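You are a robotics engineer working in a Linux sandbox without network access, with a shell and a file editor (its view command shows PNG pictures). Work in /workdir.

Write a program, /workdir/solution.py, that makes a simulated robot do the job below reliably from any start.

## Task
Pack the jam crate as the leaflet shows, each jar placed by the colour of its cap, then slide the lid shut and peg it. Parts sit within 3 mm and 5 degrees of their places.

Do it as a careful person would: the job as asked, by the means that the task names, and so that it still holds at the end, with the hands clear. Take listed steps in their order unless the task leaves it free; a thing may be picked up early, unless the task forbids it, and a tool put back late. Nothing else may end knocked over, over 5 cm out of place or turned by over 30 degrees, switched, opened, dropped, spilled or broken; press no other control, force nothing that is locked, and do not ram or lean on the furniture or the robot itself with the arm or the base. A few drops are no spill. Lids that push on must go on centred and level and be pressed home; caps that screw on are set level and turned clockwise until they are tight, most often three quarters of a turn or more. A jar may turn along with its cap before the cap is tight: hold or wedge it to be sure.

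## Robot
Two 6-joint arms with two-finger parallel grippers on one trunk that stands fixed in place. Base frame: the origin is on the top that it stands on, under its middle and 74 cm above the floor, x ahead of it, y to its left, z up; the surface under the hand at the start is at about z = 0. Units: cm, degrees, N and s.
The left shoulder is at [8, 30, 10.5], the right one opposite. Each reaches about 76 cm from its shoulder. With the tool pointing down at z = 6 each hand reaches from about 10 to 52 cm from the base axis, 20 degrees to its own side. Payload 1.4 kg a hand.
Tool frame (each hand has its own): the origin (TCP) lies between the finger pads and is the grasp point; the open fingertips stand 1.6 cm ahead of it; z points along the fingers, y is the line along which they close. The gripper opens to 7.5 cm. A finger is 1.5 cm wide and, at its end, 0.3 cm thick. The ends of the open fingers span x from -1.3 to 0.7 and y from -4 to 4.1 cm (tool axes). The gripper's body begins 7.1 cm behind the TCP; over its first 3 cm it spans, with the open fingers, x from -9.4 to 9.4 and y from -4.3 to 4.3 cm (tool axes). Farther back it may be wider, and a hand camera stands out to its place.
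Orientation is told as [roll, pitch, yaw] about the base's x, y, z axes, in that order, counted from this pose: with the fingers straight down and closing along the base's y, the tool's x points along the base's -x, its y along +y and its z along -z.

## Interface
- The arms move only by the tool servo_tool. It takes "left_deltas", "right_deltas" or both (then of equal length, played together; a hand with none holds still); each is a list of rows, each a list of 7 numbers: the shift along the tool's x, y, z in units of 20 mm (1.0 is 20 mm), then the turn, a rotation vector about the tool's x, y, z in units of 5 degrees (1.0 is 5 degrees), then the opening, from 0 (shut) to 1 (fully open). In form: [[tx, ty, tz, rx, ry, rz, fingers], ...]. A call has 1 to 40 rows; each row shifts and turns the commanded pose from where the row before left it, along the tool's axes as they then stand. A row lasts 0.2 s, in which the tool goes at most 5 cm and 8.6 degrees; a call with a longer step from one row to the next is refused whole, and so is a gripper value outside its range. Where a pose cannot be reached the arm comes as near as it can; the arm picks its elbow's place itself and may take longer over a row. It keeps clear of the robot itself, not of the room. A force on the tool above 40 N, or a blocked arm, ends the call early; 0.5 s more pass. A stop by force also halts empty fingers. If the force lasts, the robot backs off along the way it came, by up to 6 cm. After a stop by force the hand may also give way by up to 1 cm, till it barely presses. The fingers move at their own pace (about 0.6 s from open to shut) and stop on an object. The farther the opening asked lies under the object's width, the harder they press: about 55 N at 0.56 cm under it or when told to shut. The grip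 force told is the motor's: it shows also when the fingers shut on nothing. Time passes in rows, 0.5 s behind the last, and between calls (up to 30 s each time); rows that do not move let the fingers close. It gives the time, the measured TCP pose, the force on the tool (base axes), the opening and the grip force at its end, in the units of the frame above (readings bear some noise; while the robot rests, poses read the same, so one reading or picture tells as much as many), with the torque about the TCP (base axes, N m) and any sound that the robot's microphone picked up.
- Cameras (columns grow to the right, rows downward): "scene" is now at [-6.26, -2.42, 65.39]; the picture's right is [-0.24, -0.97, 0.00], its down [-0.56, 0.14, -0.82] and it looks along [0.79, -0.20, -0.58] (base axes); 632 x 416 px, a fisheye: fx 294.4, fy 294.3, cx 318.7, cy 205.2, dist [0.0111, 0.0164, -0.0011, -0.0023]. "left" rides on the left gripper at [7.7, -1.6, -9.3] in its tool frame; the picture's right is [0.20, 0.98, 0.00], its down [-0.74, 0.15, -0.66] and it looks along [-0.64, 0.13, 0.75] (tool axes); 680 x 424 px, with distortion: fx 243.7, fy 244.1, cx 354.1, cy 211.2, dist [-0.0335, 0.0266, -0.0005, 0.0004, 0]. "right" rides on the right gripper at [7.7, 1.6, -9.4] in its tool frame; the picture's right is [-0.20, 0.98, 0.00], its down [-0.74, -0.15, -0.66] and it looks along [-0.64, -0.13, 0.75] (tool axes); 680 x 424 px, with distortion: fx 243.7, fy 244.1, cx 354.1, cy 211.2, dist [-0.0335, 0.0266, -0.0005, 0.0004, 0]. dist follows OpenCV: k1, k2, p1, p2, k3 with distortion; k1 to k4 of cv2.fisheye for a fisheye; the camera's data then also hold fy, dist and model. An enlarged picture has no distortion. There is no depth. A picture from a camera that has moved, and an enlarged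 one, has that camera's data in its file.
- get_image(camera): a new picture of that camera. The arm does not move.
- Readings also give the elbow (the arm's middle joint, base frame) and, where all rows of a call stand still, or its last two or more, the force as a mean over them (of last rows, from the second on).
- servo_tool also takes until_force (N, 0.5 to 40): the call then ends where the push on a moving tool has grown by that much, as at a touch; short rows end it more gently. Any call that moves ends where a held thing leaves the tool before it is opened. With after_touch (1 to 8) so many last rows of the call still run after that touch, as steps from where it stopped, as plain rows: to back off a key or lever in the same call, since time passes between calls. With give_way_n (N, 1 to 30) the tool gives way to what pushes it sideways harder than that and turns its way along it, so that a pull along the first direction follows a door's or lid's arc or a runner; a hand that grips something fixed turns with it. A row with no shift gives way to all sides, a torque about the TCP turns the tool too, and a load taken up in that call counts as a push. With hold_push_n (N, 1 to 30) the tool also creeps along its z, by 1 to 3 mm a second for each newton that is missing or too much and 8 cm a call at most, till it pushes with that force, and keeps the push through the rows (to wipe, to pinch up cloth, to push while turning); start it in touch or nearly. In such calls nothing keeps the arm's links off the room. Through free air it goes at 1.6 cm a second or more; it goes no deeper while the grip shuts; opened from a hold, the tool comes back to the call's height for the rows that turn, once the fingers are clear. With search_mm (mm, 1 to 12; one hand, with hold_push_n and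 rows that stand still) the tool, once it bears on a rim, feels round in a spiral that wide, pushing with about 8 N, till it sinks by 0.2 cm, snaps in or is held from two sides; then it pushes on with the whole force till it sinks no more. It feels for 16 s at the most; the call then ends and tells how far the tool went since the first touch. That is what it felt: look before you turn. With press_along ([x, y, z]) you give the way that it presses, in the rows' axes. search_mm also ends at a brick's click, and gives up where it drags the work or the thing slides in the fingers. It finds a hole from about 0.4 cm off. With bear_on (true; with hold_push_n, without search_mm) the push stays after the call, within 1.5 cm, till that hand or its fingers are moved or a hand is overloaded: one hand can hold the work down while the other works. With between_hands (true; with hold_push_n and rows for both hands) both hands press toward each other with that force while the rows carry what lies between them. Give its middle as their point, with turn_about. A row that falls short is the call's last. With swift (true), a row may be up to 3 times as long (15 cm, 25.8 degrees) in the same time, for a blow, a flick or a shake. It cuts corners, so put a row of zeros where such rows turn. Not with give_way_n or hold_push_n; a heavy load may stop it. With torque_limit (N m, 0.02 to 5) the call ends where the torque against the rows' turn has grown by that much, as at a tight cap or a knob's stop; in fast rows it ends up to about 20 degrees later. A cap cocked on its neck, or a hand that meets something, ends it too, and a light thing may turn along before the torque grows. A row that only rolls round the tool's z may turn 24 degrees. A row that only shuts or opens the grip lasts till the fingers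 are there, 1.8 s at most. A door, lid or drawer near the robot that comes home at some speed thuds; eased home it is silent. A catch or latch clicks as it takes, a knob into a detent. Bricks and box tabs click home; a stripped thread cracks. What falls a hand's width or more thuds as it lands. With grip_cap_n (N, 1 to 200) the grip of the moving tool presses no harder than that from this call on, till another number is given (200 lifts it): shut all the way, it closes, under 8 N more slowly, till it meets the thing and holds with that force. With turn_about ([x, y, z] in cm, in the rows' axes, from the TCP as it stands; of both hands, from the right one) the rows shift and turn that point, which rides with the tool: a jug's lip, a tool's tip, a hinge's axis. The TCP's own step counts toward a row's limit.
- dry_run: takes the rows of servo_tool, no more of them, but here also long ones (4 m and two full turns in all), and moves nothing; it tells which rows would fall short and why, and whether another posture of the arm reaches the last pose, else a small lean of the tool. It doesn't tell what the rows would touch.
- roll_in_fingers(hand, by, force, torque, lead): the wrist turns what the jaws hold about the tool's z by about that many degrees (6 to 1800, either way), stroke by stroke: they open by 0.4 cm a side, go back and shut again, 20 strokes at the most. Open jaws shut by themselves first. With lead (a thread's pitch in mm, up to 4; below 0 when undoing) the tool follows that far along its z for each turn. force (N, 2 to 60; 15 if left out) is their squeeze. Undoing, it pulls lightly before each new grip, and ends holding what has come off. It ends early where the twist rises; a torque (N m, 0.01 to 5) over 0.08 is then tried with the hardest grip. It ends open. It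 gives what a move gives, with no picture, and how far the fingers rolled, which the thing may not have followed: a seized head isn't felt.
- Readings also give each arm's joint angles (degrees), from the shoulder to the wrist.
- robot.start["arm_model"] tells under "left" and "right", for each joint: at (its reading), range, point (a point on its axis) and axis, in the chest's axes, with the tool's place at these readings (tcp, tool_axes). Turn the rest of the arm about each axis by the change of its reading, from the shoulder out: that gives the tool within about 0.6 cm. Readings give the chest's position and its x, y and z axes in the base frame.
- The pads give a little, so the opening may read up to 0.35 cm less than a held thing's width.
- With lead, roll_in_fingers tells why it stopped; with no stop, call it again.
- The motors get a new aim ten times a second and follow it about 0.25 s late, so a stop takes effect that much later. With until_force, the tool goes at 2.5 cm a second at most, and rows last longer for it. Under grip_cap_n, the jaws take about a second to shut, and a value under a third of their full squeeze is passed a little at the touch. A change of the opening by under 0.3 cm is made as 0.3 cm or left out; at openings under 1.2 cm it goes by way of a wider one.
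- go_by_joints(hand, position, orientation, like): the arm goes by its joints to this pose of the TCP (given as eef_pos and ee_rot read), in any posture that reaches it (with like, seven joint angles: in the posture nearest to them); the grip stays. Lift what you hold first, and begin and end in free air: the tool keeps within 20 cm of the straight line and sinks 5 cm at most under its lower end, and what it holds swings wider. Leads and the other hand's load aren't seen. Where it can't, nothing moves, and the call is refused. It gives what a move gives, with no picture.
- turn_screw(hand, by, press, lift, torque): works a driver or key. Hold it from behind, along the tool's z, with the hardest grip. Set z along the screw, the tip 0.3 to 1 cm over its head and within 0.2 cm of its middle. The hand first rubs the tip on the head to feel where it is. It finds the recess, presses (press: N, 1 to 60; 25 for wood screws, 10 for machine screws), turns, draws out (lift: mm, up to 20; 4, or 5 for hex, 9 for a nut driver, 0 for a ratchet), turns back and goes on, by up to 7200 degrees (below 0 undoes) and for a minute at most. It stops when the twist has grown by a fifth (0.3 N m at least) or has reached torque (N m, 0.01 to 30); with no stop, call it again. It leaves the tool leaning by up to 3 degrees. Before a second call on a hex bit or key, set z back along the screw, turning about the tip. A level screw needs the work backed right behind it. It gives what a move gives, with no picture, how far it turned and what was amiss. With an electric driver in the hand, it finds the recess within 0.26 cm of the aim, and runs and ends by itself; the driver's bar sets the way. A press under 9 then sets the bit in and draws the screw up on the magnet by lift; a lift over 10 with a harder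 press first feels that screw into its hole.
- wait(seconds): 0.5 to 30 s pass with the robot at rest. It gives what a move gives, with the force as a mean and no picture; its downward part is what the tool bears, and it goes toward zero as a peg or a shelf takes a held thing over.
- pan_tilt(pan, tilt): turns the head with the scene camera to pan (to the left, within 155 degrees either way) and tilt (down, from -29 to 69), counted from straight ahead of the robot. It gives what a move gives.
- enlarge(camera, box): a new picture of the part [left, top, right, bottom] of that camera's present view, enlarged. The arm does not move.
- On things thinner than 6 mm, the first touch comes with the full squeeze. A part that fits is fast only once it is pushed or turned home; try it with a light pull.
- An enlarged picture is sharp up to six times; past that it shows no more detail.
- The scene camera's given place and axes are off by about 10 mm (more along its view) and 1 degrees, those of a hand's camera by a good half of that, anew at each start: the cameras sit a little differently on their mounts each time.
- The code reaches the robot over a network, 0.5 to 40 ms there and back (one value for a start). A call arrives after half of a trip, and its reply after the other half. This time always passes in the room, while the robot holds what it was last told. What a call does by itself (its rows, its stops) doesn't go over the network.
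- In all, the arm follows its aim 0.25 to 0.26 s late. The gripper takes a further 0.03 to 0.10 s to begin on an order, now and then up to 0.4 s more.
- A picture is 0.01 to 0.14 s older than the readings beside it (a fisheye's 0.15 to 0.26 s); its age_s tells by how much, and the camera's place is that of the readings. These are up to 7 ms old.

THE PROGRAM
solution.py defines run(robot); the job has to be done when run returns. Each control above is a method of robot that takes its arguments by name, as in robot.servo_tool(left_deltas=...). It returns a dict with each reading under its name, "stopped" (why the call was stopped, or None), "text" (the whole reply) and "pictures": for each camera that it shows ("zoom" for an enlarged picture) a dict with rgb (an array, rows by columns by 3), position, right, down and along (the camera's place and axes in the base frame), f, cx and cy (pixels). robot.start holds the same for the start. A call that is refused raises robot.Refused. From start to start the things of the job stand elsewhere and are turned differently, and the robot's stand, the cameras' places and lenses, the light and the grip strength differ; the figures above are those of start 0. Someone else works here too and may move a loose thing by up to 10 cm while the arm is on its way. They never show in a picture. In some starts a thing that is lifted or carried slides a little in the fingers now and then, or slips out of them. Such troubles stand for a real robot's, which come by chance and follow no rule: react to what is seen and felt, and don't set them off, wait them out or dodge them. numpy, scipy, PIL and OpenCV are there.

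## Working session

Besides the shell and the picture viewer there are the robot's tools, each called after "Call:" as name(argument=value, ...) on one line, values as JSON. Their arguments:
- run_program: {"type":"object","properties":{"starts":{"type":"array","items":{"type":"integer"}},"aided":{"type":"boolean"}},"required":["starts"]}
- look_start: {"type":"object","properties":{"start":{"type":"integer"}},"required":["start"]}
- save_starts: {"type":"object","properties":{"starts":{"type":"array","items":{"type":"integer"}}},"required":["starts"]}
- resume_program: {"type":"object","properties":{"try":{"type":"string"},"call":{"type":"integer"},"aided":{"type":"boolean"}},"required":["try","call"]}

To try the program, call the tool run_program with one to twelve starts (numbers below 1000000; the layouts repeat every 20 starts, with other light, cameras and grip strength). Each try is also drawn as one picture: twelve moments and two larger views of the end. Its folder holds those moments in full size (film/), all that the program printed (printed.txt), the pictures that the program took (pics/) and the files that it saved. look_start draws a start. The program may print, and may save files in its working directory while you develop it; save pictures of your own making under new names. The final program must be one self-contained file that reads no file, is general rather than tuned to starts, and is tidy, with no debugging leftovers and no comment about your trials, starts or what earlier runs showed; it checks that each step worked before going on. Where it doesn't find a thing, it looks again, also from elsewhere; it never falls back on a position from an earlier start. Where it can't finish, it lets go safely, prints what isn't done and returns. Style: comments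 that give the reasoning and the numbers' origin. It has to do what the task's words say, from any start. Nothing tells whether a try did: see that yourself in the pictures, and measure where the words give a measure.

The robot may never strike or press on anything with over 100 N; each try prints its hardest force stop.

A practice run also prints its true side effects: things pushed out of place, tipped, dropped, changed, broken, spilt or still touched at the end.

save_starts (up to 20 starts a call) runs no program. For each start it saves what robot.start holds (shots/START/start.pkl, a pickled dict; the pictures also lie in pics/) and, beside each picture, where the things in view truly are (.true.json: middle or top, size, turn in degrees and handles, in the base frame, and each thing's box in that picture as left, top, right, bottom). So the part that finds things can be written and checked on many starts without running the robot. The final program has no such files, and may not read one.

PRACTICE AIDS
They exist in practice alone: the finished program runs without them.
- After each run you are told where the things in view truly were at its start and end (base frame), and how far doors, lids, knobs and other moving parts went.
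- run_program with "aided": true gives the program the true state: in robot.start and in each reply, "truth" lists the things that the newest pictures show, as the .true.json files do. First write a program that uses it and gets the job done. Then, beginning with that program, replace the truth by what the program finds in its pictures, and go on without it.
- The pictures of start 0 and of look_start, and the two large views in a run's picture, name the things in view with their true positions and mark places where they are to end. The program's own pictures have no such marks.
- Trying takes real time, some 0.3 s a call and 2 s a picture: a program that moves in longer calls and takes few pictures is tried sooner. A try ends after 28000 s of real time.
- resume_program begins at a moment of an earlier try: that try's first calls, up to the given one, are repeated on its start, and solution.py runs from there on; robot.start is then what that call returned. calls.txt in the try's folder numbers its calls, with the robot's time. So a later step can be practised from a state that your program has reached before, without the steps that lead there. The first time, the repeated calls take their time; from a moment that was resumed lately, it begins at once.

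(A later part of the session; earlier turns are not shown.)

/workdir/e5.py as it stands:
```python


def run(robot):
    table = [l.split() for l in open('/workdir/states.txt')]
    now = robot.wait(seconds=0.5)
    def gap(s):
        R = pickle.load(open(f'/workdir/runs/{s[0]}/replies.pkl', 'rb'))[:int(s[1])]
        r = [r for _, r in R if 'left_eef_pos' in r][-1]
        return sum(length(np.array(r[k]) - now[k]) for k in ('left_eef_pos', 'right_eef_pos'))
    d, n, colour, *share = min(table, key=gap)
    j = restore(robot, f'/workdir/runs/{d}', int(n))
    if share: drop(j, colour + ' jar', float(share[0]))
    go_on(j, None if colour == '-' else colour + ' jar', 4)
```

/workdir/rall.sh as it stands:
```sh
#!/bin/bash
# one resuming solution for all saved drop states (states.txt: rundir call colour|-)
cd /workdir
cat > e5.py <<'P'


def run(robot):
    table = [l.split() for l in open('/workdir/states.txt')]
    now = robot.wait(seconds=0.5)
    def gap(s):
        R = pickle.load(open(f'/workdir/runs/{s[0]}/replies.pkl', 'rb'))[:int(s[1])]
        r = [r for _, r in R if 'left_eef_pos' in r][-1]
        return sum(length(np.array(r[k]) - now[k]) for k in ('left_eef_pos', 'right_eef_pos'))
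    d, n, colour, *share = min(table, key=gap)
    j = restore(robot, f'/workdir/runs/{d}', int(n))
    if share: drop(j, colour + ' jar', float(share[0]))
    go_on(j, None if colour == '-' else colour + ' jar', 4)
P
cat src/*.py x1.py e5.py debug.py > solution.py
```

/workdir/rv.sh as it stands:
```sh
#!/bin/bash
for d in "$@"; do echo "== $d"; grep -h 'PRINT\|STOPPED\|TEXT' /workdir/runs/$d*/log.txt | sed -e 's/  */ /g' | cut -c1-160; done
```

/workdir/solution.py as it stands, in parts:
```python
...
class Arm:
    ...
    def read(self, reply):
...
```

```bash
cd /workdir && cat src/j_run.py debug.py; cat ev.sh lg.sh
```

```text
    # ------------------------------------------------------------ the whole job

    def change_to(self, arm):
        """Only one arm at a time is over the table. A look at the crate tells how its readings are off."""
        if self.working is not arm:
            self.park(self.left if arm is self.right else self.right)
            self.working = arm
            if arm.held is None:
                self.view_crate(arm)

    def fit_part(self, part):
        """Take a part from wherever it is, or is held, to its place."""
        if part.astray:
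            self.stand_up(part)
        if part.waiting:
            self.grasp(part)
            if not self.entered(part):
                self.lift(part)
        self.change_to(part.arm)
        if not self.entered(part):
            self.bring(part)
            {"divider": self.start_divider, "jar": self.start_jar, "lid": self.start_lid, "peg": self.start_peg}[part.kind](part)
        if part is self.lid:
            self.slide_shut(part)
        else:
            if part in self.jars:
                self.line_up(part, (0, 0, 0.7, 0, 0, 0), 0.1)
            self.seat(part)
        self.let_go(part)

    def inspect(self, parts):
        """Measure fitted parts afresh from the head, to about 0.5 mm; neighbours and fingers may have pushed them."""
        self.park(self.right)
        self.park(self.left)
        for part in parts:
            part.put(self.crate, part.place, PLAY[part.kind])
        crate_seen, *seen = self.oversee(self.crate, *parts)
        if not crate_seen:
            raise Lost("the crate is not where it should be")
        for part in [part for part, there in zip(parts, seen) if not there]:
            part.fitted, part.rest = False, None
            raise Lost(f"the {part.name} is not in its place")

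    def pack(self):
        """Do whatever is left, in the leaflet's order. A step ends when its parts sit within 0.7 of what is allowed."""
        self.survey()
        if self.lid.source is None or self.right.held is self.lid:
            self.bring_crate()
        while self.steps:
            parts = self.steps[0]
            for part in parts:
                if not part.fitted:
                    self.fit_part(part)
            self.inspect(parts)
            worst = max(parts, key=lambda part: self.misfit(part) * (part.resets < 3))
            if self.misfit(worst) > 0.7 and worst.resets < 3:
                worst.fitted, worst.resets = False, worst.resets + 1
            else:
                self.steps.pop(0)

    def recover(self):
        """Get both hands into free air after some trouble; a part that is still gripped is kept."""
        # The next looks are taken a little to one side, so that a misleading view is not met twice.
        self.slant = {0: 1, 1: -1, -1: 0}[self.slant]
        for arm in (self.right, self.left):
            part = arm.held
            if part is not None and part.gripped:
                if part is self.lid and self.lid_depth() > -1 and self.height(part) < 1:
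                    arm.go(self.tool_for(part, self.lid_offset(-2.0)), pace=0.6, learn=False)
                if part.pose()[2, 3] < CLEAR_Z - 3:
                    arm.go(pose((0, 0, CLEAR_Z - 2 - part.pose()[2, 3])) @ arm.pose(), pace=0.6, learn=False)
                arm.go(self.lifted(part, part.pose(), arm.pose()), load=part.weight)
                part.loosen(part.slide)
                if self.match(part, arm.camera, arm.look()):
                    continue
                self.put_back(part)
            elif part is not None:
                arm.held, part.parent, part.rest = None, None, None
            if self.crate.parent is arm:
                self.set_crate_down()
            if arm.opening == 0:
                arm.set_gap(arm.gap + 0.8)
            if arm.pose()[2, 3] < 14:
                self.withdraw(arm, arm.pose())
            # What was learnt about this arm may rest on a thing that had been moved.
            self.belief.fade(arm.parts, 0.0, arm.ERRORS)

    def give_up(self):
        """Set down what is held and take both hands clear."""
        self.recover()
        for arm in (self.right, self.left):
            if arm.held is not None:
                self.put_back(arm.held)
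            self.park(arm)

    def undone(self):
        return [part.name for part in self.parts
                if not part.fitted or not part.known or self.misfit(part) > 1]


def run(robot):
    """Work on after any trouble, till five in a row have brought no progress."""
    job = Job(robot)
    troubles, best = 0, 0
    while job.steps and troubles < 5:
        try:
            if troubles:
                job.recover()
            job.pack()
        except Exception as trouble:
            print("Trouble:", trouble)
            progress = sum(part.fitted + part.resets for part in job.parts)
            troubles, best = (1, progress) if progress > best else (troubles + 1, best)
    if job.steps:
        try:
            job.give_up()
        except Exception as trouble:
            print("Trouble:", trouble)
    undone = job.undone()
    print("Not done: " + ", ".join(undone) if undone else "The crate is packed, shut and pegged.")


# ---- development aids
import pickle, time as _time, os as _os
np.set_printoptions(precision=2, suppress=True, linewidth=200)
LOGF = open('log.txt', 'w')
def log(*a): print(*a, file=LOGF, flush=True)
class Spy:
    last_truth = None
    def __init__(s, robot): s._r, s.n, s.start, s.Refused, s.truth, s.replies, s.t = robot, 0, robot.start, robot.Refused, {}, [], 0
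    def __getattr__(s, name):
        def call(**kw):
            r = getattr(s._r, name)(**kw); s.n += 1; s.t = r.get('time', s.t)
            if r.get('stopped'): log(s.n, 'STOPPED', r['stopped'])
            extra = [l for l in r['text'].split('\n') if any(w in l for w in ('sound', 'heard', 'thud', 'click', 'out of reach', 'microphone'))]
            if extra: log(s.n, 'TEXT', extra)
            if 'pictures' in r and r['pictures']: s.last_truth = r.get('truth')
            s.replies.append((name, {k: v for k, v in r.items() if k != 'pictures'}))
            return r
        return call
NAMES = {'crate': 'jam crate', 'red jar': 'strawberry', 'yellow jar': 'quince', 'purple jar': 'plum', 'green jar': 'gooseberry', 'orange jar': 'apricot', 'blue jar': 'blueberry', 'lid': 'sliding lid', 'peg': 'lid peg', 'long divider': 'long div', 'first short divider': 'short div', 'second short divider': 'short div'}
def true_of(thing):
    tr = getattr(SPY, 'last_truth', None)
    if isinstance(tr, dict): tr = tr.get('things')
    c = [t for t in (tr or []) if NAMES.get(thing.name, '?') in t['name'] and 'leaflet' not in t['name']]
    mid = carry(thing.pose(), (thing.shape.corners.min(0) + thing.shape.corners.max(0)) / 2)
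    return min(c, key=lambda t: length(np.array(t['centre']) - mid), default=None), mid
_Fit_init, _Fit_accept = Fit.__init__, Fit.accept
DRAWN = {}
def _init(self, thing, camera, picture, screens, leeway=(0,) * 6):
    t = _time.time(); _Fit_init(self, thing, camera, picture, screens, leeway)
    log(f'{SPY.n:4d} fit {thing.name:16s} share {self.share:.2f} n {self.count:3d} odd {self.oddness:5.1f} shift', self.shift, 'LOOSE' if np.any(leeway) else '', f'{_time.time() - t:.1f}s')
    self._pic, self._screens = picture, screens
def _accept(self):
    _Fit_accept(self); p = self._pic
    if np.any(self.leeway): log(SPY.n, 'MOVED', self.thing.name, self.shift)
    if not hasattr(p, 'drawn'): p.drawn = cv2.resize(p.rgb[:, :, ::-1].copy(), None, fx=1.5, fy=1.5, interpolation=cv2.INTER_CUBIC); p.number = SPY.n
    P, _, _ = self.thing.shape.samples(p, self.pose, 4, self._screens)
    for u in (p.pixels(carry(self.pose, P)) + .5) * 1.5 - .5: cv2.circle(p.drawn, (int(round(u[0])), int(round(u[1]))), 1, (255, 255, 0), -1)
    cv2.imwrite(f'ov_{p.number:03d}.jpg', p.drawn)
    t, mid = true_of(self.thing)
    if t is not None and JOB and JOB[0].crate.rest is not None:
        c, _ = true_of(JOB[0].crate); rel = ''
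        if c is not None and self.thing is not JOB[0].crate and JOB[0].crate.rest is not None:
            mine = carry(inverse(JOB[0].crate.pose()), mid); C = flat(*c['centre'][:2], 0, c['yaw'])
            rel = f"in crate {mine} true {carry(inverse(C), t['centre'])} yaw {t.get('yaw')} tilt {t.get('tilt')}"
        log('         ok: world err', mid - t['centre'], f"yaw err {wrap(yaw_of(self.thing.pose()) - (t.get('yaw') or 0), 180):.1f}", rel)
Fit.__init__, Fit.accept = _init, _accept
JOB = []
def probe(j, tag, *parts):
    c, _ = true_of(j.crate); C = flat(*c['centre'][:2], 0, c['yaw']); out = []
    for p in parts:
        t, mid = true_of(p)
        if t: out.append(f"| {p.name[:3]} {(carry(inverse(C), t['centre']) - carry(p.place, (p.shape.corners.min(0) + p.shape.corners.max(0)) / 2))[:2 if 'jar' in p.name else 3]}" + (f" yaw {wrap(t['yaw'] - c['yaw'] - 90, 180)}" if 'short' in p.name else ''))
    log(SPY.n, 'PROBE', tag, 'crate', c['centre'][:2], c['yaw'], *out)
def frames_of(j):
    d = {t.name: t for t in j.things}; d.update(mount=j.head.mount, zoom=j.head.camera)
    for a in (j.left, j.right): d.update({a.side: a, a.side + 'cam': a.camera, a.side + 'fing': a.fingers})
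    return d
def checkpoint(j):
    d = frames_of(j); names = {id(f): n for n, f in d.items()}; st = dict(x=j.belief.x, spread=j.belief.spread, wide=j.head.wide.__dict__, n=SPY.n, frames={})
    for n, f in d.items():
        if isinstance(f, Arm): st['frames'][n] = dict({k: v for k, v in f.__dict__.items() if k in 'load lag lag_spread angles opening aim aim_known reading gap force'.split()}, held=f.held and f.held.name)
        else: st['frames'][n] = dict({k: v for k, v in f.__dict__.items() if k in 'own rest fitted source resets grip place opening release astray'.split()}, parent=names.get(id(f.parent)), **({'arm': f.arm.side} if isinstance(f, Part) else {}))
    st['working'], st['steps'] = j.working and j.working.side, len(j.steps)
    pickle.dump(st, open(f'ck_{SPY.n:03d}.pkl', 'wb'))
def restore(robot, folder, n):
    robot.start = pickle.load(open(f'{folder}/start.pkl', 'rb')); pickle.dump(robot.start, open('start.pkl', 'wb'))
    class Stub:
        start = robot.start
        pan_tilt = wait = lambda s, **k: None
        def get_image(s, camera): return s.start
    j = Job(Stub()); j.robot = j.head.robot = j.left.robot = j.right.robot = robot; st = pickle.load(open(f'{folder}/ck_{n:03d}.pkl', 'rb')); d = frames_of(j); robot.n = n
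    j.belief.x, j.belief.spread = st['x'], st['spread']; j.head.wide = Picture.__new__(Picture); j.head.wide.__dict__.update(st['wide'])
    for k, v in st['frames'].items():
        d[k].__dict__.update({a: d.get(b) if a in ('parent', 'held', 'arm') else b for a, b in v.items()})
    j.working, j.steps = d.get(st.get('working')), j.steps[-st['steps']:]
    return j
def _trace(cls, name):
    f = getattr(cls, name)
    def g(self, *a, **k):
        log(f'{SPY.n:4d} t={SPY.t:.0f} >', name, *[getattr(x, 'name', getattr(x, 'side', x if np.isscalar(x) else '')) for x in a])
        if name.startswith(('fit_part', 'bring', 'recover', 'inspect')): checkpoint(self)
        r = f(self, *a, **k)
        if name in ('sink', 'seat', 'line_up'): log('       ', name, r, 'offset', self.offset(a[0]), f'height {self.height(a[0]):.2f}')
        if name == 'inspect':
            log(SPY.n, 'INSPECT', *[f'| {p.name[:3]} {self.offset(p)[:2]} {self.misfit(p):.2f}' for p in a[0]])
            if SPY.last_truth: probe(self, 'true', *a[0], *(self.shorts + [self.long] if a[0] is self.jars else []))
        return r
    setattr(cls, name, g)
for _n in 'survey seek peer bring_crate view_crate fit_part grasp lift bring line_up try_grooves slide_shut inspect recover give_up sink seat let_go find_guides find_notch stand_up put_back'.split():
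    if hasattr(Job, _n): _trace(Job, _n)
_go = Arm.go
def _g(self, *poses, **k):
    _go(self, *poses, **k); T = self.pose(); W = poses[-1]
    log(f'{SPY.n:4d} go {self.side}', W[:3, 3], 'miss', T[:3, 3] - W[:3, 3], turn_of(T @ inverse(W)), 'F', self.force, 'gap', self.gap)
Arm.go = _g
LAGS = []; _ll = Arm.learn_lag
def _l(self, lags, causes, travel):
    LAGS.append((self.side, self.held and self.held.name, lags, causes, travel, self.chain.levers(self.angles, (0, 0, 3.5)))); _ll(self, lags, causes, travel)
Arm.learn_lag = _l
_Job_init = Job.__init__
def _ji(self, robot): _Job_init(self, robot); JOB.append(self)
Job.__init__ = _ji
_print = print
def print(*a, **k):
    if len(a) > 1 and isinstance(a[1], Exception) and not isinstance(a[1], Trouble):
        import traceback; log(SPY.n, 'PRINT EXC', traceback.format_exc())
    if 'file' not in k: _print(SPY.n, *a); log(SPY.n, 'PRINT', *a)
    else: _print(*a, **k)
_cs = Job.cap_fits
def _c(self, jar, camera, picture):
    if jar in self.jars: log(SPY.n, 'cap', jar.name, round(float(picture.sample(picture.pixels(carry(jar.seen_from(camera), CAP_DISC))[None], coloured(picture, jar.colour)).mean()), 2))
    return _cs(self, jar, camera, picture)
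Job.cap_fits = _c
_run = run
def run(robot):
    global SPY
    SPY = Spy(robot); t = _time.time(); pickle.dump(robot.start, open('start.pkl', 'wb'))
    try: _run(SPY)
    finally:
        log('real time', round(_time.time() - t)); pickle.dump(SPY.replies, open('replies.pkl', 'wb')); pickle.dump(LAGS, open('lags.pkl', 'wb'))
if hasattr(Job, 'standing_place'):
    _sp, _cg = Job.standing_place, Job.choose_stray_grip
    def _s(self, jar):
        T = _sp(self, jar); g = inverse(jar.seen_from(jar.arm))
        log(SPY.n, 'PRINT stand at', T[:3, 3], 'tilt', round(np.degrees(np.arccos(min(1, T[2, 2])))), 'heading', round(yaw_of(T)), 'in hand', g[:3, 3], 'lean', round(np.degrees(np.arcsin(g[0, 2])))); return T
    def _k(self, jar):
        _cg(self, jar); T = jar.pose(); W = T @ jar.grip
        log(SPY.n, 'PRINT grip: jar', carry(T, (0, 0, 3.4)), T[:3, 2], 'lean', round(np.degrees(np.arcsin(jar.grip[0, 2]))), 'open', jar.opening, 'tool z', W[:3, 2], 'clear', round(self.clearance(jar, carry(W, hand_outline(jar.opening))), 2))
    Job.standing_place, Job.choose_stray_grip = _s, _k
_chg = Job.choose_grip
def _ch(self, part):
    _chg(self, part)
    if part in self.jars: log(SPY.n, 'GRIP', part.name, 'heading', round(yaw_of(part.pose())), 'clear', round(self.clearance(part, carry(part.pose() @ part.grip, hand_outline(part.opening))), 2))
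Job.choose_grip = _ch
#!/bin/bash
# ev.sh RUN : notable events of each try
for d in /workdir/runs/$1*; do echo "== $(basename $d)"; grep -h 'PRINT\|MOVED\|STOPPED\|TEXT\|sink False\|real time\|> peer' $d/log.txt | sed -e 's/  */ /g' -e 's/\[ /[/g' -e 's/ \]/]/g' | cut -c1-200 | head -${2:-14}; grep -h 'PROBE.*red\|INSPECT.*red' $d/log.txt | sed -e 's/  */ /g' -e 's/\[ /[/g' -e 's/ \]/]/g' -e 's/PROBE true crate[^|]*/TRUE/' | tail -${3:-2}; done
#!/bin/bash
# lg.sh RUN from to : compact log
awk -v a=$2 -v b=$3 '{n=$1+0; if($1 ~ /^[0-9]+$/) cur=n; if(cur>=a && cur<=b) print}' runs/$1/log.txt | sed -e 's/  */ /g' -e 's/\[ /[/g' -e 's/ \]/]/g' -e 's/ [0-9.]*s$//' -e 's/ ok: world err/   w/' -e 's/ yaw err [-0-9.]*//' -e 's/ yaw [-0-9.]* tilt/ tilt/' | cut -c1-170
```

```bash
cd /workdir && ./rall.sh && python3 -c "import ast;ast.parse(open('solution.py').read())"; ls runs | tail -15
```

```text
037_start107
037_start108
037_start109
037_start110
037_start111
038_start103
039_start5
040_start4
041_start11
042_start8
043_start100
044_start101
045_start104
046_start105
047_start11
```

Call:
resume_program(try="037_start101", call=229, aided=true)

```text
start 101: the program ran to its end; ended at 509 s after 94 calls; force stops 0; side effects: none; picture: runs/048_start101/film.png
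truly, at the start (base frame, cm): jam crate middle [33.5, 5.1, 4.5], turned -164.0 degrees; long divider middle [44.0, -25.0, 3.0], turned -90.0 degrees; short divider middle [38.5, -18.2, 3.0], turned -90.0 degrees; short divider middle [38.5, -31.8, 3.0], turned -90.0 degrees; strawberry jam jar middle [33.0, 21.6, 3.8], turned -125.0 degrees; quince jam jar middle [41.8, 30.4, 3.8], turned -111.0 degrees; plum jam jar middle [24.2, 21.6, 3.8], turned -97.0 degrees; gooseberry jam jar middle [41.8, 21.6, 3.8], turned -83.0 degrees; apricot jam jar middle [24.2, 30.4, 3.8], turned -69.0 degrees; blueberry jam jar middle [33.0, 30.4, 3.8], turned -55.0 degrees; sliding lid middle [28.0, -22.8, 3.0], turned -90.0 degrees; lid peg middle [27.5, -35.8, 2.3], turned -90.0 degrees; green tray middle [33.0, 26.0, 0.8], turned -90.0 degrees; green tray middle [33.5, -25.0, 1.1], turned -90.0 degrees; yellow t-shirt middle [43.7, 53.6, 3.4], its own corners (two of the hem, then the upper outer ends) [[43.7, 46.7, 0.2], [43.7, 52.4, 0.1], [53.0, 56.5, 0.1], [35.5, 47.7, 0.5]], the middle of its top edge [44.2, 62.7, 0.2], 21% lying open; jam crate leaflet middle [59.8, 8.6, 13.3], turned -89.0 degrees
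truly, at the end (base frame, cm): jam crate middle [22.2, 2.8, 4.5], turned -91.0 degrees; long divider middle [22.2, 2.8, 3.2], turned -91.0 degrees; short divider middle [22.2, 5.9, 3.2], turned 179.0 degrees; short divider middle [22.1, -0.2, 3.2], turned -1.0 degrees; strawberry jam jar middle [25.4, 8.9, 4.0], turned 99.0 degrees; quince jam jar middle [25.2, 2.8, 4.0], turned 142.0 degrees; plum jam jar middle [25.2, -3.3, 4.0], turned -99.0 degrees; gooseberry jam jar middle [41.8, 21.6, 3.8], turned -83.0 degrees; apricot jam jar middle [24.2, 30.4, 3.8], turned -69.0 degrees; blueberry jam jar middle [33.0, 30.4, 3.8], turned -55.0 degrees; sliding lid middle [28.0, -22.8, 3.0], turned -90.0 degrees; lid peg middle [27.5, -35.8, 2.3], turned -90.0 degrees; green tray middle [33.5, -25.0, 1.1], turned -90.0 degrees; green tray middle [33.0, 26.0, 0.8], turned -90.0 degrees; jam crate leaflet middle [59.8, 8.6, 13.3], turned -89.0 degrees
```

Call:
resume_program(try="037_start104", call=279, aided=true)

```text
start 104: the program ran to its end; ended at 573 s after 98 calls; force stops 0; side effects: none; picture: runs/049_start104/film.png
truly, at the start (base frame, cm): jam crate middle [32.8, 0.9, 4.5], turned 9.0 degrees; long divider middle [44.0, -25.0, 3.0], turned -90.0 degrees; short divider middle [38.5, -18.2, 3.0], turned -90.0 degrees; short divider middle [38.5, -31.8, 3.0], turned -90.0 degrees; strawberry jam jar middle [33.4, 21.8, 3.8], turned -127.0 degrees; quince jam jar middle [42.4, 30.3, 3.8], turned -113.0 degrees; plum jam jar middle [24.6, 22.0, 3.8], turned -99.0 degrees; gooseberry jam jar middle [42.2, 21.5, 3.8], turned -85.0 degrees; apricot jam jar middle [24.8, 30.8, 3.8], turned -71.0 degrees; blueberry jam jar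 middle [33.6, 30.6, 3.8], turned -57.0 degrees; sliding lid middle [28.0, -22.8, 3.0], turned -90.0 degrees; lid peg middle [27.5, -35.8, 2.3], turned -90.0 degrees; green tray middle [33.5, 26.2, 0.8], turned -92.0 degrees; green tray middle [33.5, -25.0, 1.1], turned -90.0 degrees; yellow t-shirt middle [43.7, 53.6, 3.4], its own corners (two of the hem, then the upper outer ends) [[43.7, 46.7, 0.2], [43.7, 52.4, 0.1], [53.0, 56.5, 0.1], [35.5, 47.7, 0.5]], the middle of its top edge [44.2, 62.7, 0.2], 21% lying open; jam crate leaflet middle [58.8, 5.5, 13.3], turned -91.0 degrees
truly, at the end (base frame, cm): jam crate middle [23.8, 2.7, 4.5], turned -88.0 degrees; long divider middle [23.7, 2.7, 3.2], turned -88.0 degrees; short divider middle [23.6, 5.8, 3.2], turned -178.0 degrees; short divider middle [23.8, -0.5, 3.2], turned 4.0 degrees; strawberry jam jar middle [26.7, 8.9, 4.0], turned 79.0 degrees; quince jam jar middle [26.7, 2.8, 4.0], turned -111.0 degrees; plum jam jar middle [27.2, -3.2, 4.0], turned -97.0 degrees; gooseberry jam jar middle [20.5, 8.6, 4.0], turned 125.0 degrees; apricot jam jar middle [24.8, 30.8, 3.8], turned -71.0 degrees; blueberry jam jar middle [33.6, 30.6, 3.8], turned -57.0 degrees; sliding lid middle [28.0, -22.8, 3.0], turned -90.0 degrees; lid peg middle [27.5, -35.8, 2.3], turned -90.0 degrees; green tray middle [33.5, -25.0, 1.1], turned -90.0 degrees; green tray middle [33.5, 26.1, 0.8], turned -92.0 degrees; jam crate leaflet middle [58.8, 5.5, 13.3], turned -91.0 degrees
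```

Call:
resume_program(try="037_start105", call=320, aided=true)

```text
start 105: the program ran to its end; ended at 599 s after 97 calls; force stops 0; side effects: none; picture: runs/050_start105/film.png
truly, at the start (base frame, cm): jam crate middle [34.7, 3.5, 4.5], turned -95.0 degrees; long divider middle [44.0, -25.0, 3.0], turned -90.0 degrees; short divider middle [38.5, -18.2, 3.0], turned -90.0 degrees; short divider middle [38.5, -31.8, 3.0], turned -90.0 degrees; strawberry jam jar middle [34.7, 22.4, 3.8], turned -120.0 degrees; quince jam jar middle [42.8, 31.9, 3.8], turned -106.0 degrees; plum jam jar middle [25.9, 21.7, 3.8], turned -92.0 degrees; gooseberry jam jar middle [43.5, 23.1, 3.8], turned -78.0 degrees; apricot jam jar middle [25.2, 30.5, 3.8], turned -64.0 degrees; blueberry jam jar middle [34.0, 31.2, 3.8], turned -50.0 degrees; sliding lid middle [28.0, -22.8, 3.0], turned -90.0 degrees; lid peg middle [27.5, -35.8, 2.3], turned -90.0 degrees; green tray middle [34.4, 26.8, 0.8], turned -85.0 degrees; green tray middle [33.5, -25.0, 1.1], turned -90.0 degrees; yellow t-shirt middle [43.7, 53.6, 3.4], its own corners (two of the hem, then the upper outer ends) [[43.7, 46.7, 0.2], [43.7, 52.4, 0.1], [53.0, 56.5, 0.1], [35.5, 47.7, 0.5]], the middle of its top edge [44.2, 62.7, 0.2], 21% lying open; jam crate leaflet middle [60.0, 6.0, 13.3], turned -90.0 degrees
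truly, at the end (base frame, cm): jam crate middle [24.4, 2.2, 4.5], turned -89.0 degrees; long divider middle [24.4, 2.3, 3.2], turned -89.0 degrees; short divider middle [24.4, 5.3, 3.2], turned -179.0 degrees; short divider middle [24.4, -0.8, 3.2], turned -179.0 degrees; strawberry jam jar middle [27.4, 8.4, 4.0], turned 84.0 degrees; quince jam jar middle [27.5, 2.3, 4.0], turned -107.0 degrees; plum jam jar middle [27.4, -3.9, 4.0], turned -93.0 degrees; gooseberry jam jar middle [21.4, 8.3, 4.0], turned -4.0 degrees; apricot jam jar middle [25.2, 30.5, 3.8], turned -64.0 degrees; blueberry jam jar middle [21.5, -3.6, 4.0], turned -146.0 degrees; sliding lid middle [28.0, -22.8, 3.0], turned -90.0 degrees; lid peg middle [27.6, -35.8, 2.3], turned -90.0 degrees; green tray middle [33.6, -25.0, 1.1], turned -90.0 degrees; green tray middle [34.4, 26.8, 0.8], turned -85.0 degrees; jam crate leaflet middle [60.0, 6.0, 13.3], turned -90.0 degrees
```

Call:
resume_program(try="026_start4", call=183, aided=true)

```text
start 4: the program ran to its end; ended at 509 s after 122 calls; force stops 0; side effects: none; picture: runs/051_start4/film.png
truly, at the start (base frame, cm): jam crate middle [32.8, 0.9, 4.5], turned 9.0 degrees; long divider middle [44.0, -25.0, 3.0], turned -90.0 degrees; short divider middle [38.5, -18.2, 3.0], turned -90.0 degrees; short divider middle [38.5, -31.8, 3.0], turned -90.0 degrees; strawberry jam jar middle [33.4, 21.8, 3.8], turned -127.0 degrees; quince jam jar middle [42.4, 30.3, 3.8], turned -113.0 degrees; plum jam jar middle [24.6, 22.0, 3.8], turned -99.0 degrees; gooseberry jam jar middle [42.2, 21.5, 3.8], turned -85.0 degrees; apricot jam jar middle [24.8, 30.8, 3.8], turned -71.0 degrees; blueberry jam jar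 middle [33.6, 30.6, 3.8], turned -57.0 degrees; sliding lid middle [28.0, -22.8, 3.0], turned -90.0 degrees; lid peg middle [27.5, -35.8, 2.3], turned -90.0 degrees; green tray middle [33.5, 26.2, 0.8], turned -92.0 degrees; green tray middle [33.5, -25.0, 1.1], turned -90.0 degrees; yellow t-shirt middle [43.7, 53.6, 3.4], its own corners (two of the hem, then the upper outer ends) [[43.7, 46.7, 0.2], [43.7, 52.4, 0.1], [53.0, 56.5, 0.1], [35.5, 47.7, 0.5]], the middle of its top edge [44.2, 62.7, 0.2], 21% lying open; jam crate leaflet middle [58.8, 5.5, 13.3], turned -91.0 degrees
truly, at the end (base frame, cm): jam crate middle [23.2, 2.6, 4.5], turned -89.0 degrees; long divider middle [23.2, 2.7, 3.2], turned -89.0 degrees; short divider middle [23.1, 5.7, 3.2], turned -179.0 degrees; short divider middle [23.2, -0.4, 3.2], turned 1.0 degrees; strawberry jam jar middle [26.2, 8.8, 4.0], turned -92.0 degrees; quince jam jar middle [42.4, 30.3, 3.8], turned -113.0 degrees; plum jam jar middle [24.6, 22.0, 3.8], turned -99.0 degrees; gooseberry jam jar middle [42.2, 21.5, 3.8], turned -85.0 degrees; apricot jam jar middle [24.2, 30.1, 3.8], turned -71.0 degrees; blueberry jam jar middle [33.2, 30.9, 3.8], turned -58.0 degrees; sliding lid middle [28.0, -22.8, 3.0], turned -90.0 degrees; lid peg middle [27.5, -35.8, 2.3], turned -90.0 degrees; green tray middle [33.5, -25.0, 1.1], turned -90.0 degrees; green tray middle [33.5, 26.2, 0.8], turned -92.0 degrees; jam crate leaflet middle [58.8, 5.5, 13.3], turned -91.0 degrees
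```

```bash
cd /workdir && ./rv.sh 048 049 050 051
```

```text
== 048
255 PRINT state True False [[ 1. -0.03 0.04]
260 PRINT grip: jar [35.05 7.34 2.48] [ 1. -0.03 0.03] lean 80 open 6.6 tool z [-0.14 -0.05 -0.99] clear 1.6
270 PRINT stand at [38. 4. 0.91] tilt 20 heading -105 in hand [-0.88 -0.01 6.33] lean 80
322 PRINT done
== 049
280 TEXT ['heard: thud']
304 PRINT state True False [[-0.16 0.99 0.04]
309 PRINT grip: jar [43.68 23.37 2.88] [-0.16 0.99 0.04] lean 50 open 6.6 tool z [ 0.1 -0.61 -0.79] clear 0.62
323 PRINT stand at [35. 10. 0.] tilt 0 heading -120 in hand [-1.03 0.08 6.59] lean 50
376 PRINT done
== 050
344 PRINT state True False [[ 1. 0. 0.02]
349 PRINT grip: jar [34.2 7.98 2.56] [1. 0. 0.02] lean 80 open 6.6 tool z [-0.15 -0. -0.99] clear 1.84
363 PRINT stand at [38. 10. 0.91] tilt 20 heading -90 in hand [-0.84 0.01 6.48] lean 80
416 PRINT done
== 051
209 PRINT state True False [[-0.37 0.93 0.03]
214 PRINT grip: jar [34.71 24.64 2.87] [-0.37 0.93 0.03] lean 40 open 6.6 tool z [ 0.27 -0.69 -0.67] clear 0.04
219 PRINT Trouble Lost('something keeps the fingers from the red jar')
233 PRINT state True False [[-0.36 0.93 0.02]
238 PRINT grip: jar [34.5 24.61 3.11] [-0.36 0.93 0.02] lean -70 open 6.6 tool z [ 0.11 -0.3 -0.95] clear 0.32
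248 PRINT stand at [35. 1. 0.44] tilt 9 heading 75 in hand [0.87 0.01 6.27] lean -71
304 PRINT done
```

Call:
resume_program(try="037_start106", call=161, aided=true)

```text
start 106: the program ran to its end; ended at 636 s after 212 calls; force stops 0; side effects: strawberry jam jar is still touched; picture: runs/052_start106/film.png
truly, at the start (base frame, cm): jam crate middle [34.6, 0.9, 4.5], turned 166.0 degrees; long divider middle [44.0, -25.0, 3.0], turned -90.0 degrees; short divider middle [38.5, -18.2, 3.0], turned -90.0 degrees; short divider middle [38.5, -31.8, 3.0], turned -90.0 degrees; strawberry jam jar middle [33.0, 21.6, 3.8], turned -125.0 degrees; quince jam jar middle [41.8, 30.4, 3.8], turned -111.0 degrees; plum jam jar middle [24.2, 21.6, 3.8], turned -97.0 degrees; gooseberry jam jar middle [41.8, 21.6, 3.8], turned -83.0 degrees; apricot jam jar middle [24.2, 30.4, 3.8], turned -69.0 degrees; blueberry jam jar middle [33.0, 30.4, 3.8], turned -55.0 degrees; sliding lid middle [28.0, -22.8, 3.0], turned -90.0 degrees; lid peg middle [27.5, -35.8, 2.3], turned -90.0 degrees; green tray middle [33.0, 26.0, 0.8], turned -90.0 degrees; green tray middle [33.5, -25.0, 1.1], turned -90.0 degrees; yellow t-shirt middle [43.7, 53.6, 3.4], its own corners (two of the hem, then the upper outer ends) [[43.7, 46.7, 0.2], [43.7, 52.4, 0.1], [53.0, 56.5, 0.1], [35.5, 47.7, 0.5]], the middle of its top edge [44.2, 62.7, 0.2], 21% lying open; jam crate leaflet middle [59.6, 7.8, 13.3], turned -88.0 degrees
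truly, at the end (base frame, cm): jam crate middle [24.2, 3.6, 4.5], turned -93.0 degrees; long divider middle [24.1, 3.6, 3.2], turned -93.0 degrees; short divider middle [24.3, 6.7, 3.2], turned 177.0 degrees; short divider middle [23.9, 0.4, 3.2], turned -3.0 degrees; strawberry jam jar middle [30.5, 23.8, 12.8], turned 174.0 degrees; quince jam jar middle [41.8, 30.4, 3.8], turned -111.0 degrees; plum jam jar middle [39.7, 9.8, 3.4], turned -81.0 degrees; gooseberry jam jar middle [41.8, 21.6, 3.8], turned -83.0 degrees; apricot jam jar middle [24.2, 30.4, 3.8], turned -69.0 degrees; blueberry jam jar middle [31.8, 31.1, 3.1], turned -126.0 degrees; sliding lid middle [28.0, -22.7, 3.0], turned -90.0 degrees; lid peg middle [27.5, -35.8, 2.3], turned -90.0 degrees; green tray middle [33.0, 26.0, 0.8], turned -90.0 degrees; green tray middle [33.5, -25.0, 1.1], turned -90.0 degrees; yellow t-shirt middle [43.7, 53.6, 3.4], its own corners (two of the hem, then the upper outer ends) [[43.7, 46.7, 0.2], [43.7, 52.4, 0.1], [53.0, 56.5, 0.1], [35.5, 47.7, 0.5]], the middle of its top edge [44.2, 62.7, 0.2], 21% lying open; jam crate leaflet middle [59.6, 7.8, 13.3], turned -88.0 degrees
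```

Call:
resume_program(try="037_start107", call=359, aided=true)

```text
start 107: the program ran to its end; ended at 647 s after 74 calls; force stops 0; side effects: none; picture: runs/053_start107/film.png
truly, at the start (base frame, cm): jam crate middle [37.4, 3.0, 4.5], turned -89.0 degrees; long divider middle [43.8, -25.8, 3.0], turned -90.0 degrees; short divider middle [38.3, -19.1, 3.0], turned -90.0 degrees; short divider middle [38.4, -32.7, 3.0], turned -90.0 degrees; strawberry jam jar middle [33.0, 21.6, 3.8], turned -125.0 degrees; quince jam jar middle [41.8, 30.4, 3.8], turned -111.0 degrees; plum jam jar middle [24.2, 21.6, 3.8], turned -97.0 degrees; gooseberry jam jar middle [41.8, 21.6, 3.8], turned -83.0 degrees; apricot jam jar middle [24.2, 30.4, 3.8], turned -69.0 degrees; blueberry jam jar middle [33.0, 30.4, 3.8], turned -55.0 degrees; sliding lid middle [27.8, -23.7, 3.0], turned -90.0 degrees; lid peg middle [27.4, -36.8, 2.3], turned -90.0 degrees; green tray middle [33.0, 26.0, 0.8], turned -90.0 degrees; green tray middle [33.3, -25.9, 1.1], turned -90.0 degrees; yellow t-shirt middle [43.7, 53.6, 3.4], its own corners (two of the hem, then the upper outer ends) [[43.7, 46.7, 0.2], [43.7, 52.4, 0.1], [53.0, 56.5, 0.1], [35.5, 47.7, 0.5]], the middle of its top edge [44.2, 62.7, 0.2], 21% lying open; jam crate leaflet middle [59.1, 5.0, 13.3], turned -90.0 degrees
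truly, at the end (base frame, cm): jam crate middle [24.4, 2.0, 4.5], turned -90.0 degrees; long divider middle [24.3, 2.1, 3.2], turned -90.0 degrees; short divider middle [24.3, 5.1, 3.2], turned -179.0 degrees; short divider middle [24.4, -1.0, 3.2], turned 1.0 degrees; strawberry jam jar middle [27.4, 8.3, 4.0], turned 101.0 degrees; quince jam jar middle [27.2, 2.2, 4.0], turned -110.0 degrees; plum jam jar middle [27.4, -3.8, 4.0], turned -97.0 degrees; gooseberry jam jar middle [21.4, 8.1, 4.0], turned -8.0 degrees; apricot jam jar middle [23.6, 15.7, 4.8], turned 1.0 degrees; blueberry jam jar middle [21.3, -3.9, 4.0], turned -56.0 degrees; sliding lid middle [27.9, -23.7, 3.0], turned -90.0 degrees; lid peg middle [27.5, -36.7, 2.3], turned -90.0 degrees; green tray middle [33.5, -25.9, 1.1], turned -90.0 degrees; green tray middle [33.0, 26.0, 0.8], turned -90.0 degrees; jam crate leaflet middle [59.1, 5.0, 13.3], turned -90.0 degrees
```

Call:
resume_program(try="037_start108", call=200, aided=true)

```text
start 108: the program ran to its end; ended at 477 s after 100 calls; force stops 0; side effects: none; picture: runs/054_start108/film.png
truly, at the start (base frame, cm): jam crate middle [32.9, 0.8, 4.5], turned -23.0 degrees; long divider middle [44.0, -25.0, 3.0], turned -90.0 degrees; short divider middle [38.5, -18.2, 3.0], turned -90.0 degrees; short divider middle [38.5, -31.8, 3.0], turned -90.0 degrees; strawberry jam jar middle [32.1, 22.3, 3.8], turned -125.0 degrees; quince jam jar middle [42.0, 32.3, 3.8], turned 56.0 degrees; plum jam jar middle [23.3, 22.3, 3.8], turned -97.0 degrees; gooseberry jam jar middle [40.9, 22.3, 3.8], turned -83.0 degrees; apricot jam jar middle [23.3, 31.1, 3.8], turned -69.0 degrees; blueberry jam jar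 middle [32.1, 31.1, 3.8], turned -55.0 degrees; sliding lid middle [28.0, -22.8, 3.0], turned -90.0 degrees; lid peg middle [27.5, -35.8, 2.3], turned -90.0 degrees; green tray middle [32.1, 26.7, 0.8], turned -90.0 degrees; green tray middle [33.5, -25.0, 1.1], turned -90.0 degrees; yellow t-shirt middle [43.7, 53.6, 3.4], its own corners (two of the hem, then the upper outer ends) [[43.7, 46.7, 0.2], [43.7, 52.4, 0.1], [53.0, 56.5, 0.1], [35.5, 47.7, 0.5]], the middle of its top edge [44.2, 62.7, 0.2], 21% lying open; jam crate leaflet middle [59.0, 8.7, 13.3], turned -91.0 degrees
truly, at the end (base frame, cm): jam crate middle [23.1, 2.5, 4.5], turned -88.0 degrees; long divider middle [23.1, 2.5, 3.2], turned -89.0 degrees; short divider middle [23.0, 5.5, 3.2], turned -177.0 degrees; short divider middle [23.2, -0.6, 3.2], turned -176.0 degrees; strawberry jam jar middle [26.0, 8.6, 4.0], turned 101.0 degrees; quince jam jar middle [42.0, 32.3, 3.8], turned 56.0 degrees; plum jam jar middle [26.1, -3.2, 4.0], turned -83.0 degrees; gooseberry jam jar middle [40.9, 22.3, 3.8], turned -83.0 degrees; apricot jam jar middle [23.3, 31.1, 3.8], turned -69.0 degrees; blueberry jam jar middle [32.1, 31.1, 3.8], turned -55.0 degrees; sliding lid middle [28.1, -22.7, 3.0], turned -90.0 degrees; lid peg middle [27.6, -35.8, 2.3], turned -90.0 degrees; green tray middle [33.6, -25.0, 1.1], turned -90.0 degrees; green tray middle [32.1, 26.7, 0.8], turned -90.0 degrees; jam crate leaflet middle [59.0, 8.7, 13.3], turned -91.0 degrees
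```

Call:
resume_program(try="037_start109", call=302, aided=true)

```text
start 109: the program ran to its end; ended at 603 s after 104 calls; force stops 0; side effects: none; picture: runs/055_start109/film.png
truly, at the start (base frame, cm): jam crate middle [35.2, 5.4, 4.5], turned -168.0 degrees; long divider middle [44.0, -25.0, 3.0], turned -90.0 degrees; short divider middle [38.5, -18.2, 3.0], turned -90.0 degrees; short divider middle [38.5, -31.8, 3.0], turned -90.0 degrees; strawberry jam jar middle [32.9, 21.8, 3.8], turned -125.0 degrees; quince jam jar middle [41.6, 30.6, 3.8], turned -111.0 degrees; plum jam jar middle [24.1, 21.7, 3.8], turned -97.0 degrees; gooseberry jam jar middle [41.7, 21.8, 3.8], turned -83.0 degrees; apricot jam jar middle [24.0, 30.5, 3.8], turned -69.0 degrees; blueberry jam jar middle [32.8, 30.6, 3.8], turned -55.0 degrees; sliding lid middle [28.0, -22.8, 3.0], turned -90.0 degrees; lid peg middle [27.5, -35.8, 2.3], turned -90.0 degrees; green tray middle [32.9, 26.2, 0.8], turned -90.0 degrees; green tray middle [33.5, -25.0, 1.1], turned -90.0 degrees; yellow t-shirt middle [43.7, 53.6, 3.4], its own corners (two of the hem, then the upper outer ends) [[43.7, 46.7, 0.2], [43.7, 52.4, 0.1], [53.0, 56.5, 0.1], [35.5, 47.7, 0.5]], the middle of its top edge [44.2, 62.7, 0.2], 21% lying open; jam crate leaflet middle [59.1, -0.3, 13.3], turned -90.0 degrees
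truly, at the end (base frame, cm): jam crate middle [23.7, 3.2, 4.5], turned -92.0 degrees; long divider middle [23.6, 3.3, 3.2], turned -92.0 degrees; short divider middle [23.8, 6.4, 3.2], turned 178.0 degrees; short divider middle [23.5, 0.3, 3.2], turned 176.0 degrees; strawberry jam jar middle [26.9, 9.4, 4.0], turned 59.0 degrees; quince jam jar middle [26.6, 3.2, 4.0], turned -112.0 degrees; plum jam jar middle [26.6, -2.8, 4.0], turned -99.0 degrees; gooseberry jam jar middle [20.7, 9.5, 4.0], turned 151.0 degrees; apricot jam jar middle [24.0, 30.5, 3.8], turned -69.0 degrees; blueberry jam jar middle [20.6, -2.3, 4.0], turned 13.0 degrees; sliding lid middle [28.0, -22.8, 3.0], turned -90.0 degrees; lid peg middle [27.5, -35.8, 2.3], turned -90.0 degrees; green tray middle [33.5, -25.0, 1.1], turned -90.0 degrees; green tray middle [32.9, 26.2, 0.8], turned -90.0 degrees; jam crate leaflet middle [59.1, -0.3, 13.3], turned -90.0 degrees
```

```bash
cd /workdir && ./rv.sh 052 053 054 055
```

```text
== 052
189 PRINT state True False [[-0. -0. 1. ]
194 PRINT grip: jar [22.67 21.95 3.92] [-0. -0. 1.] lean 0 open 6.6 tool z [ 0. 0. -1.] clear 0.72
205 PRINT stand at [38. 10. 0.] tilt 0 heading 0 in hand [0.12 0. 7.01] lean 0
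237 PRINT Trouble Trouble('the red jar does not stand up')
246 PRINT state True False [[-0.02 1. 0.06]
251 PRINT grip: jar [29.78 25.3 3. ] [-0.01 1. 0.06] lean -90 open 6.6 tool z [ 0. 0.06 -1. ] clear 0.37
262 PRINT stand at [29.74 21.82 2.93] tilt 87 heading -92 in hand [ 0.7 -0.01 5.95] lean -88
291 PRINT Trouble Trouble('the red jar does not stand up')
300 PRINT state True False [[-0.04 1. 0.07]
305 PRINT grip: jar [30.04 25.38 2.96] [-0.03 1. 0.07] lean -90 open 6.6 tool z [-0. 0.07 -1. ] clear 0.41
315 PRINT stand at [30.01 21.86 2.95] tilt 87 heading -89 in hand [ 0.91 -0. 5.83] lean -87
344 PRINT Trouble Trouble('the red jar does not stand up')
353 PRINT state True False [[-0.05 1. 0.07]
358 PRINT grip: jar [29.84 25.43 2.97] [-0.05 1. 0.07] lean -80 open 6.6 tool z [-0. -0.11 -0.99] clear 0.09
372 PRINT Trouble Lost('the red jar is not where it should be')
== 053
360 TEXT ['heard: thud']
382 PRINT state True False [[-0.01 1. 0.04]
387 PRINT Trouble Lost('the orange jar is not where it should be')
392 PRINT state True False [[-0.01 1. 0.03]
397 PRINT Trouble Trouble('there is no room to grip the orange jar')
417 PRINT state True False [[-0.03 1. -0.02]
422 PRINT Trouble Trouble('there is no room to grip the orange jar')
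427 PRINT state True False [[-0.03 1. -0.02]
432 PRINT Trouble Trouble('there is no room to grip the orange jar')
== 054
227 PRINT state True False [[-0.84 -0.03 0.55]
232 PRINT grip: jar [24.89 2.78 7.67] [-0.84 -0.03 0.55] lean -10 open 6.6 tool z [ 0.73 0.07 -0.68] clear 1.61
242 PRINT stand at [35. 10. 0.] tilt 0 heading 15 in hand [ 0.23 -0. 6.8 ] lean -10
299 PRINT done
== 055
303 TEXT ['heard: thud']
326 PRINT state True False [[-0.93 -0.37 0. ]
331 PRINT grip: jar [25.7 22.96 3.16] [-0.93 -0.37 0. ] lean -90 open 6.6 tool z [-0. -0. -1.] clear 0.97
342 PRINT stand at [38. 10. 1.27] tilt 28 heading 90 in hand [0.89 0.02 6.01] lean -90
405 PRINT done
```

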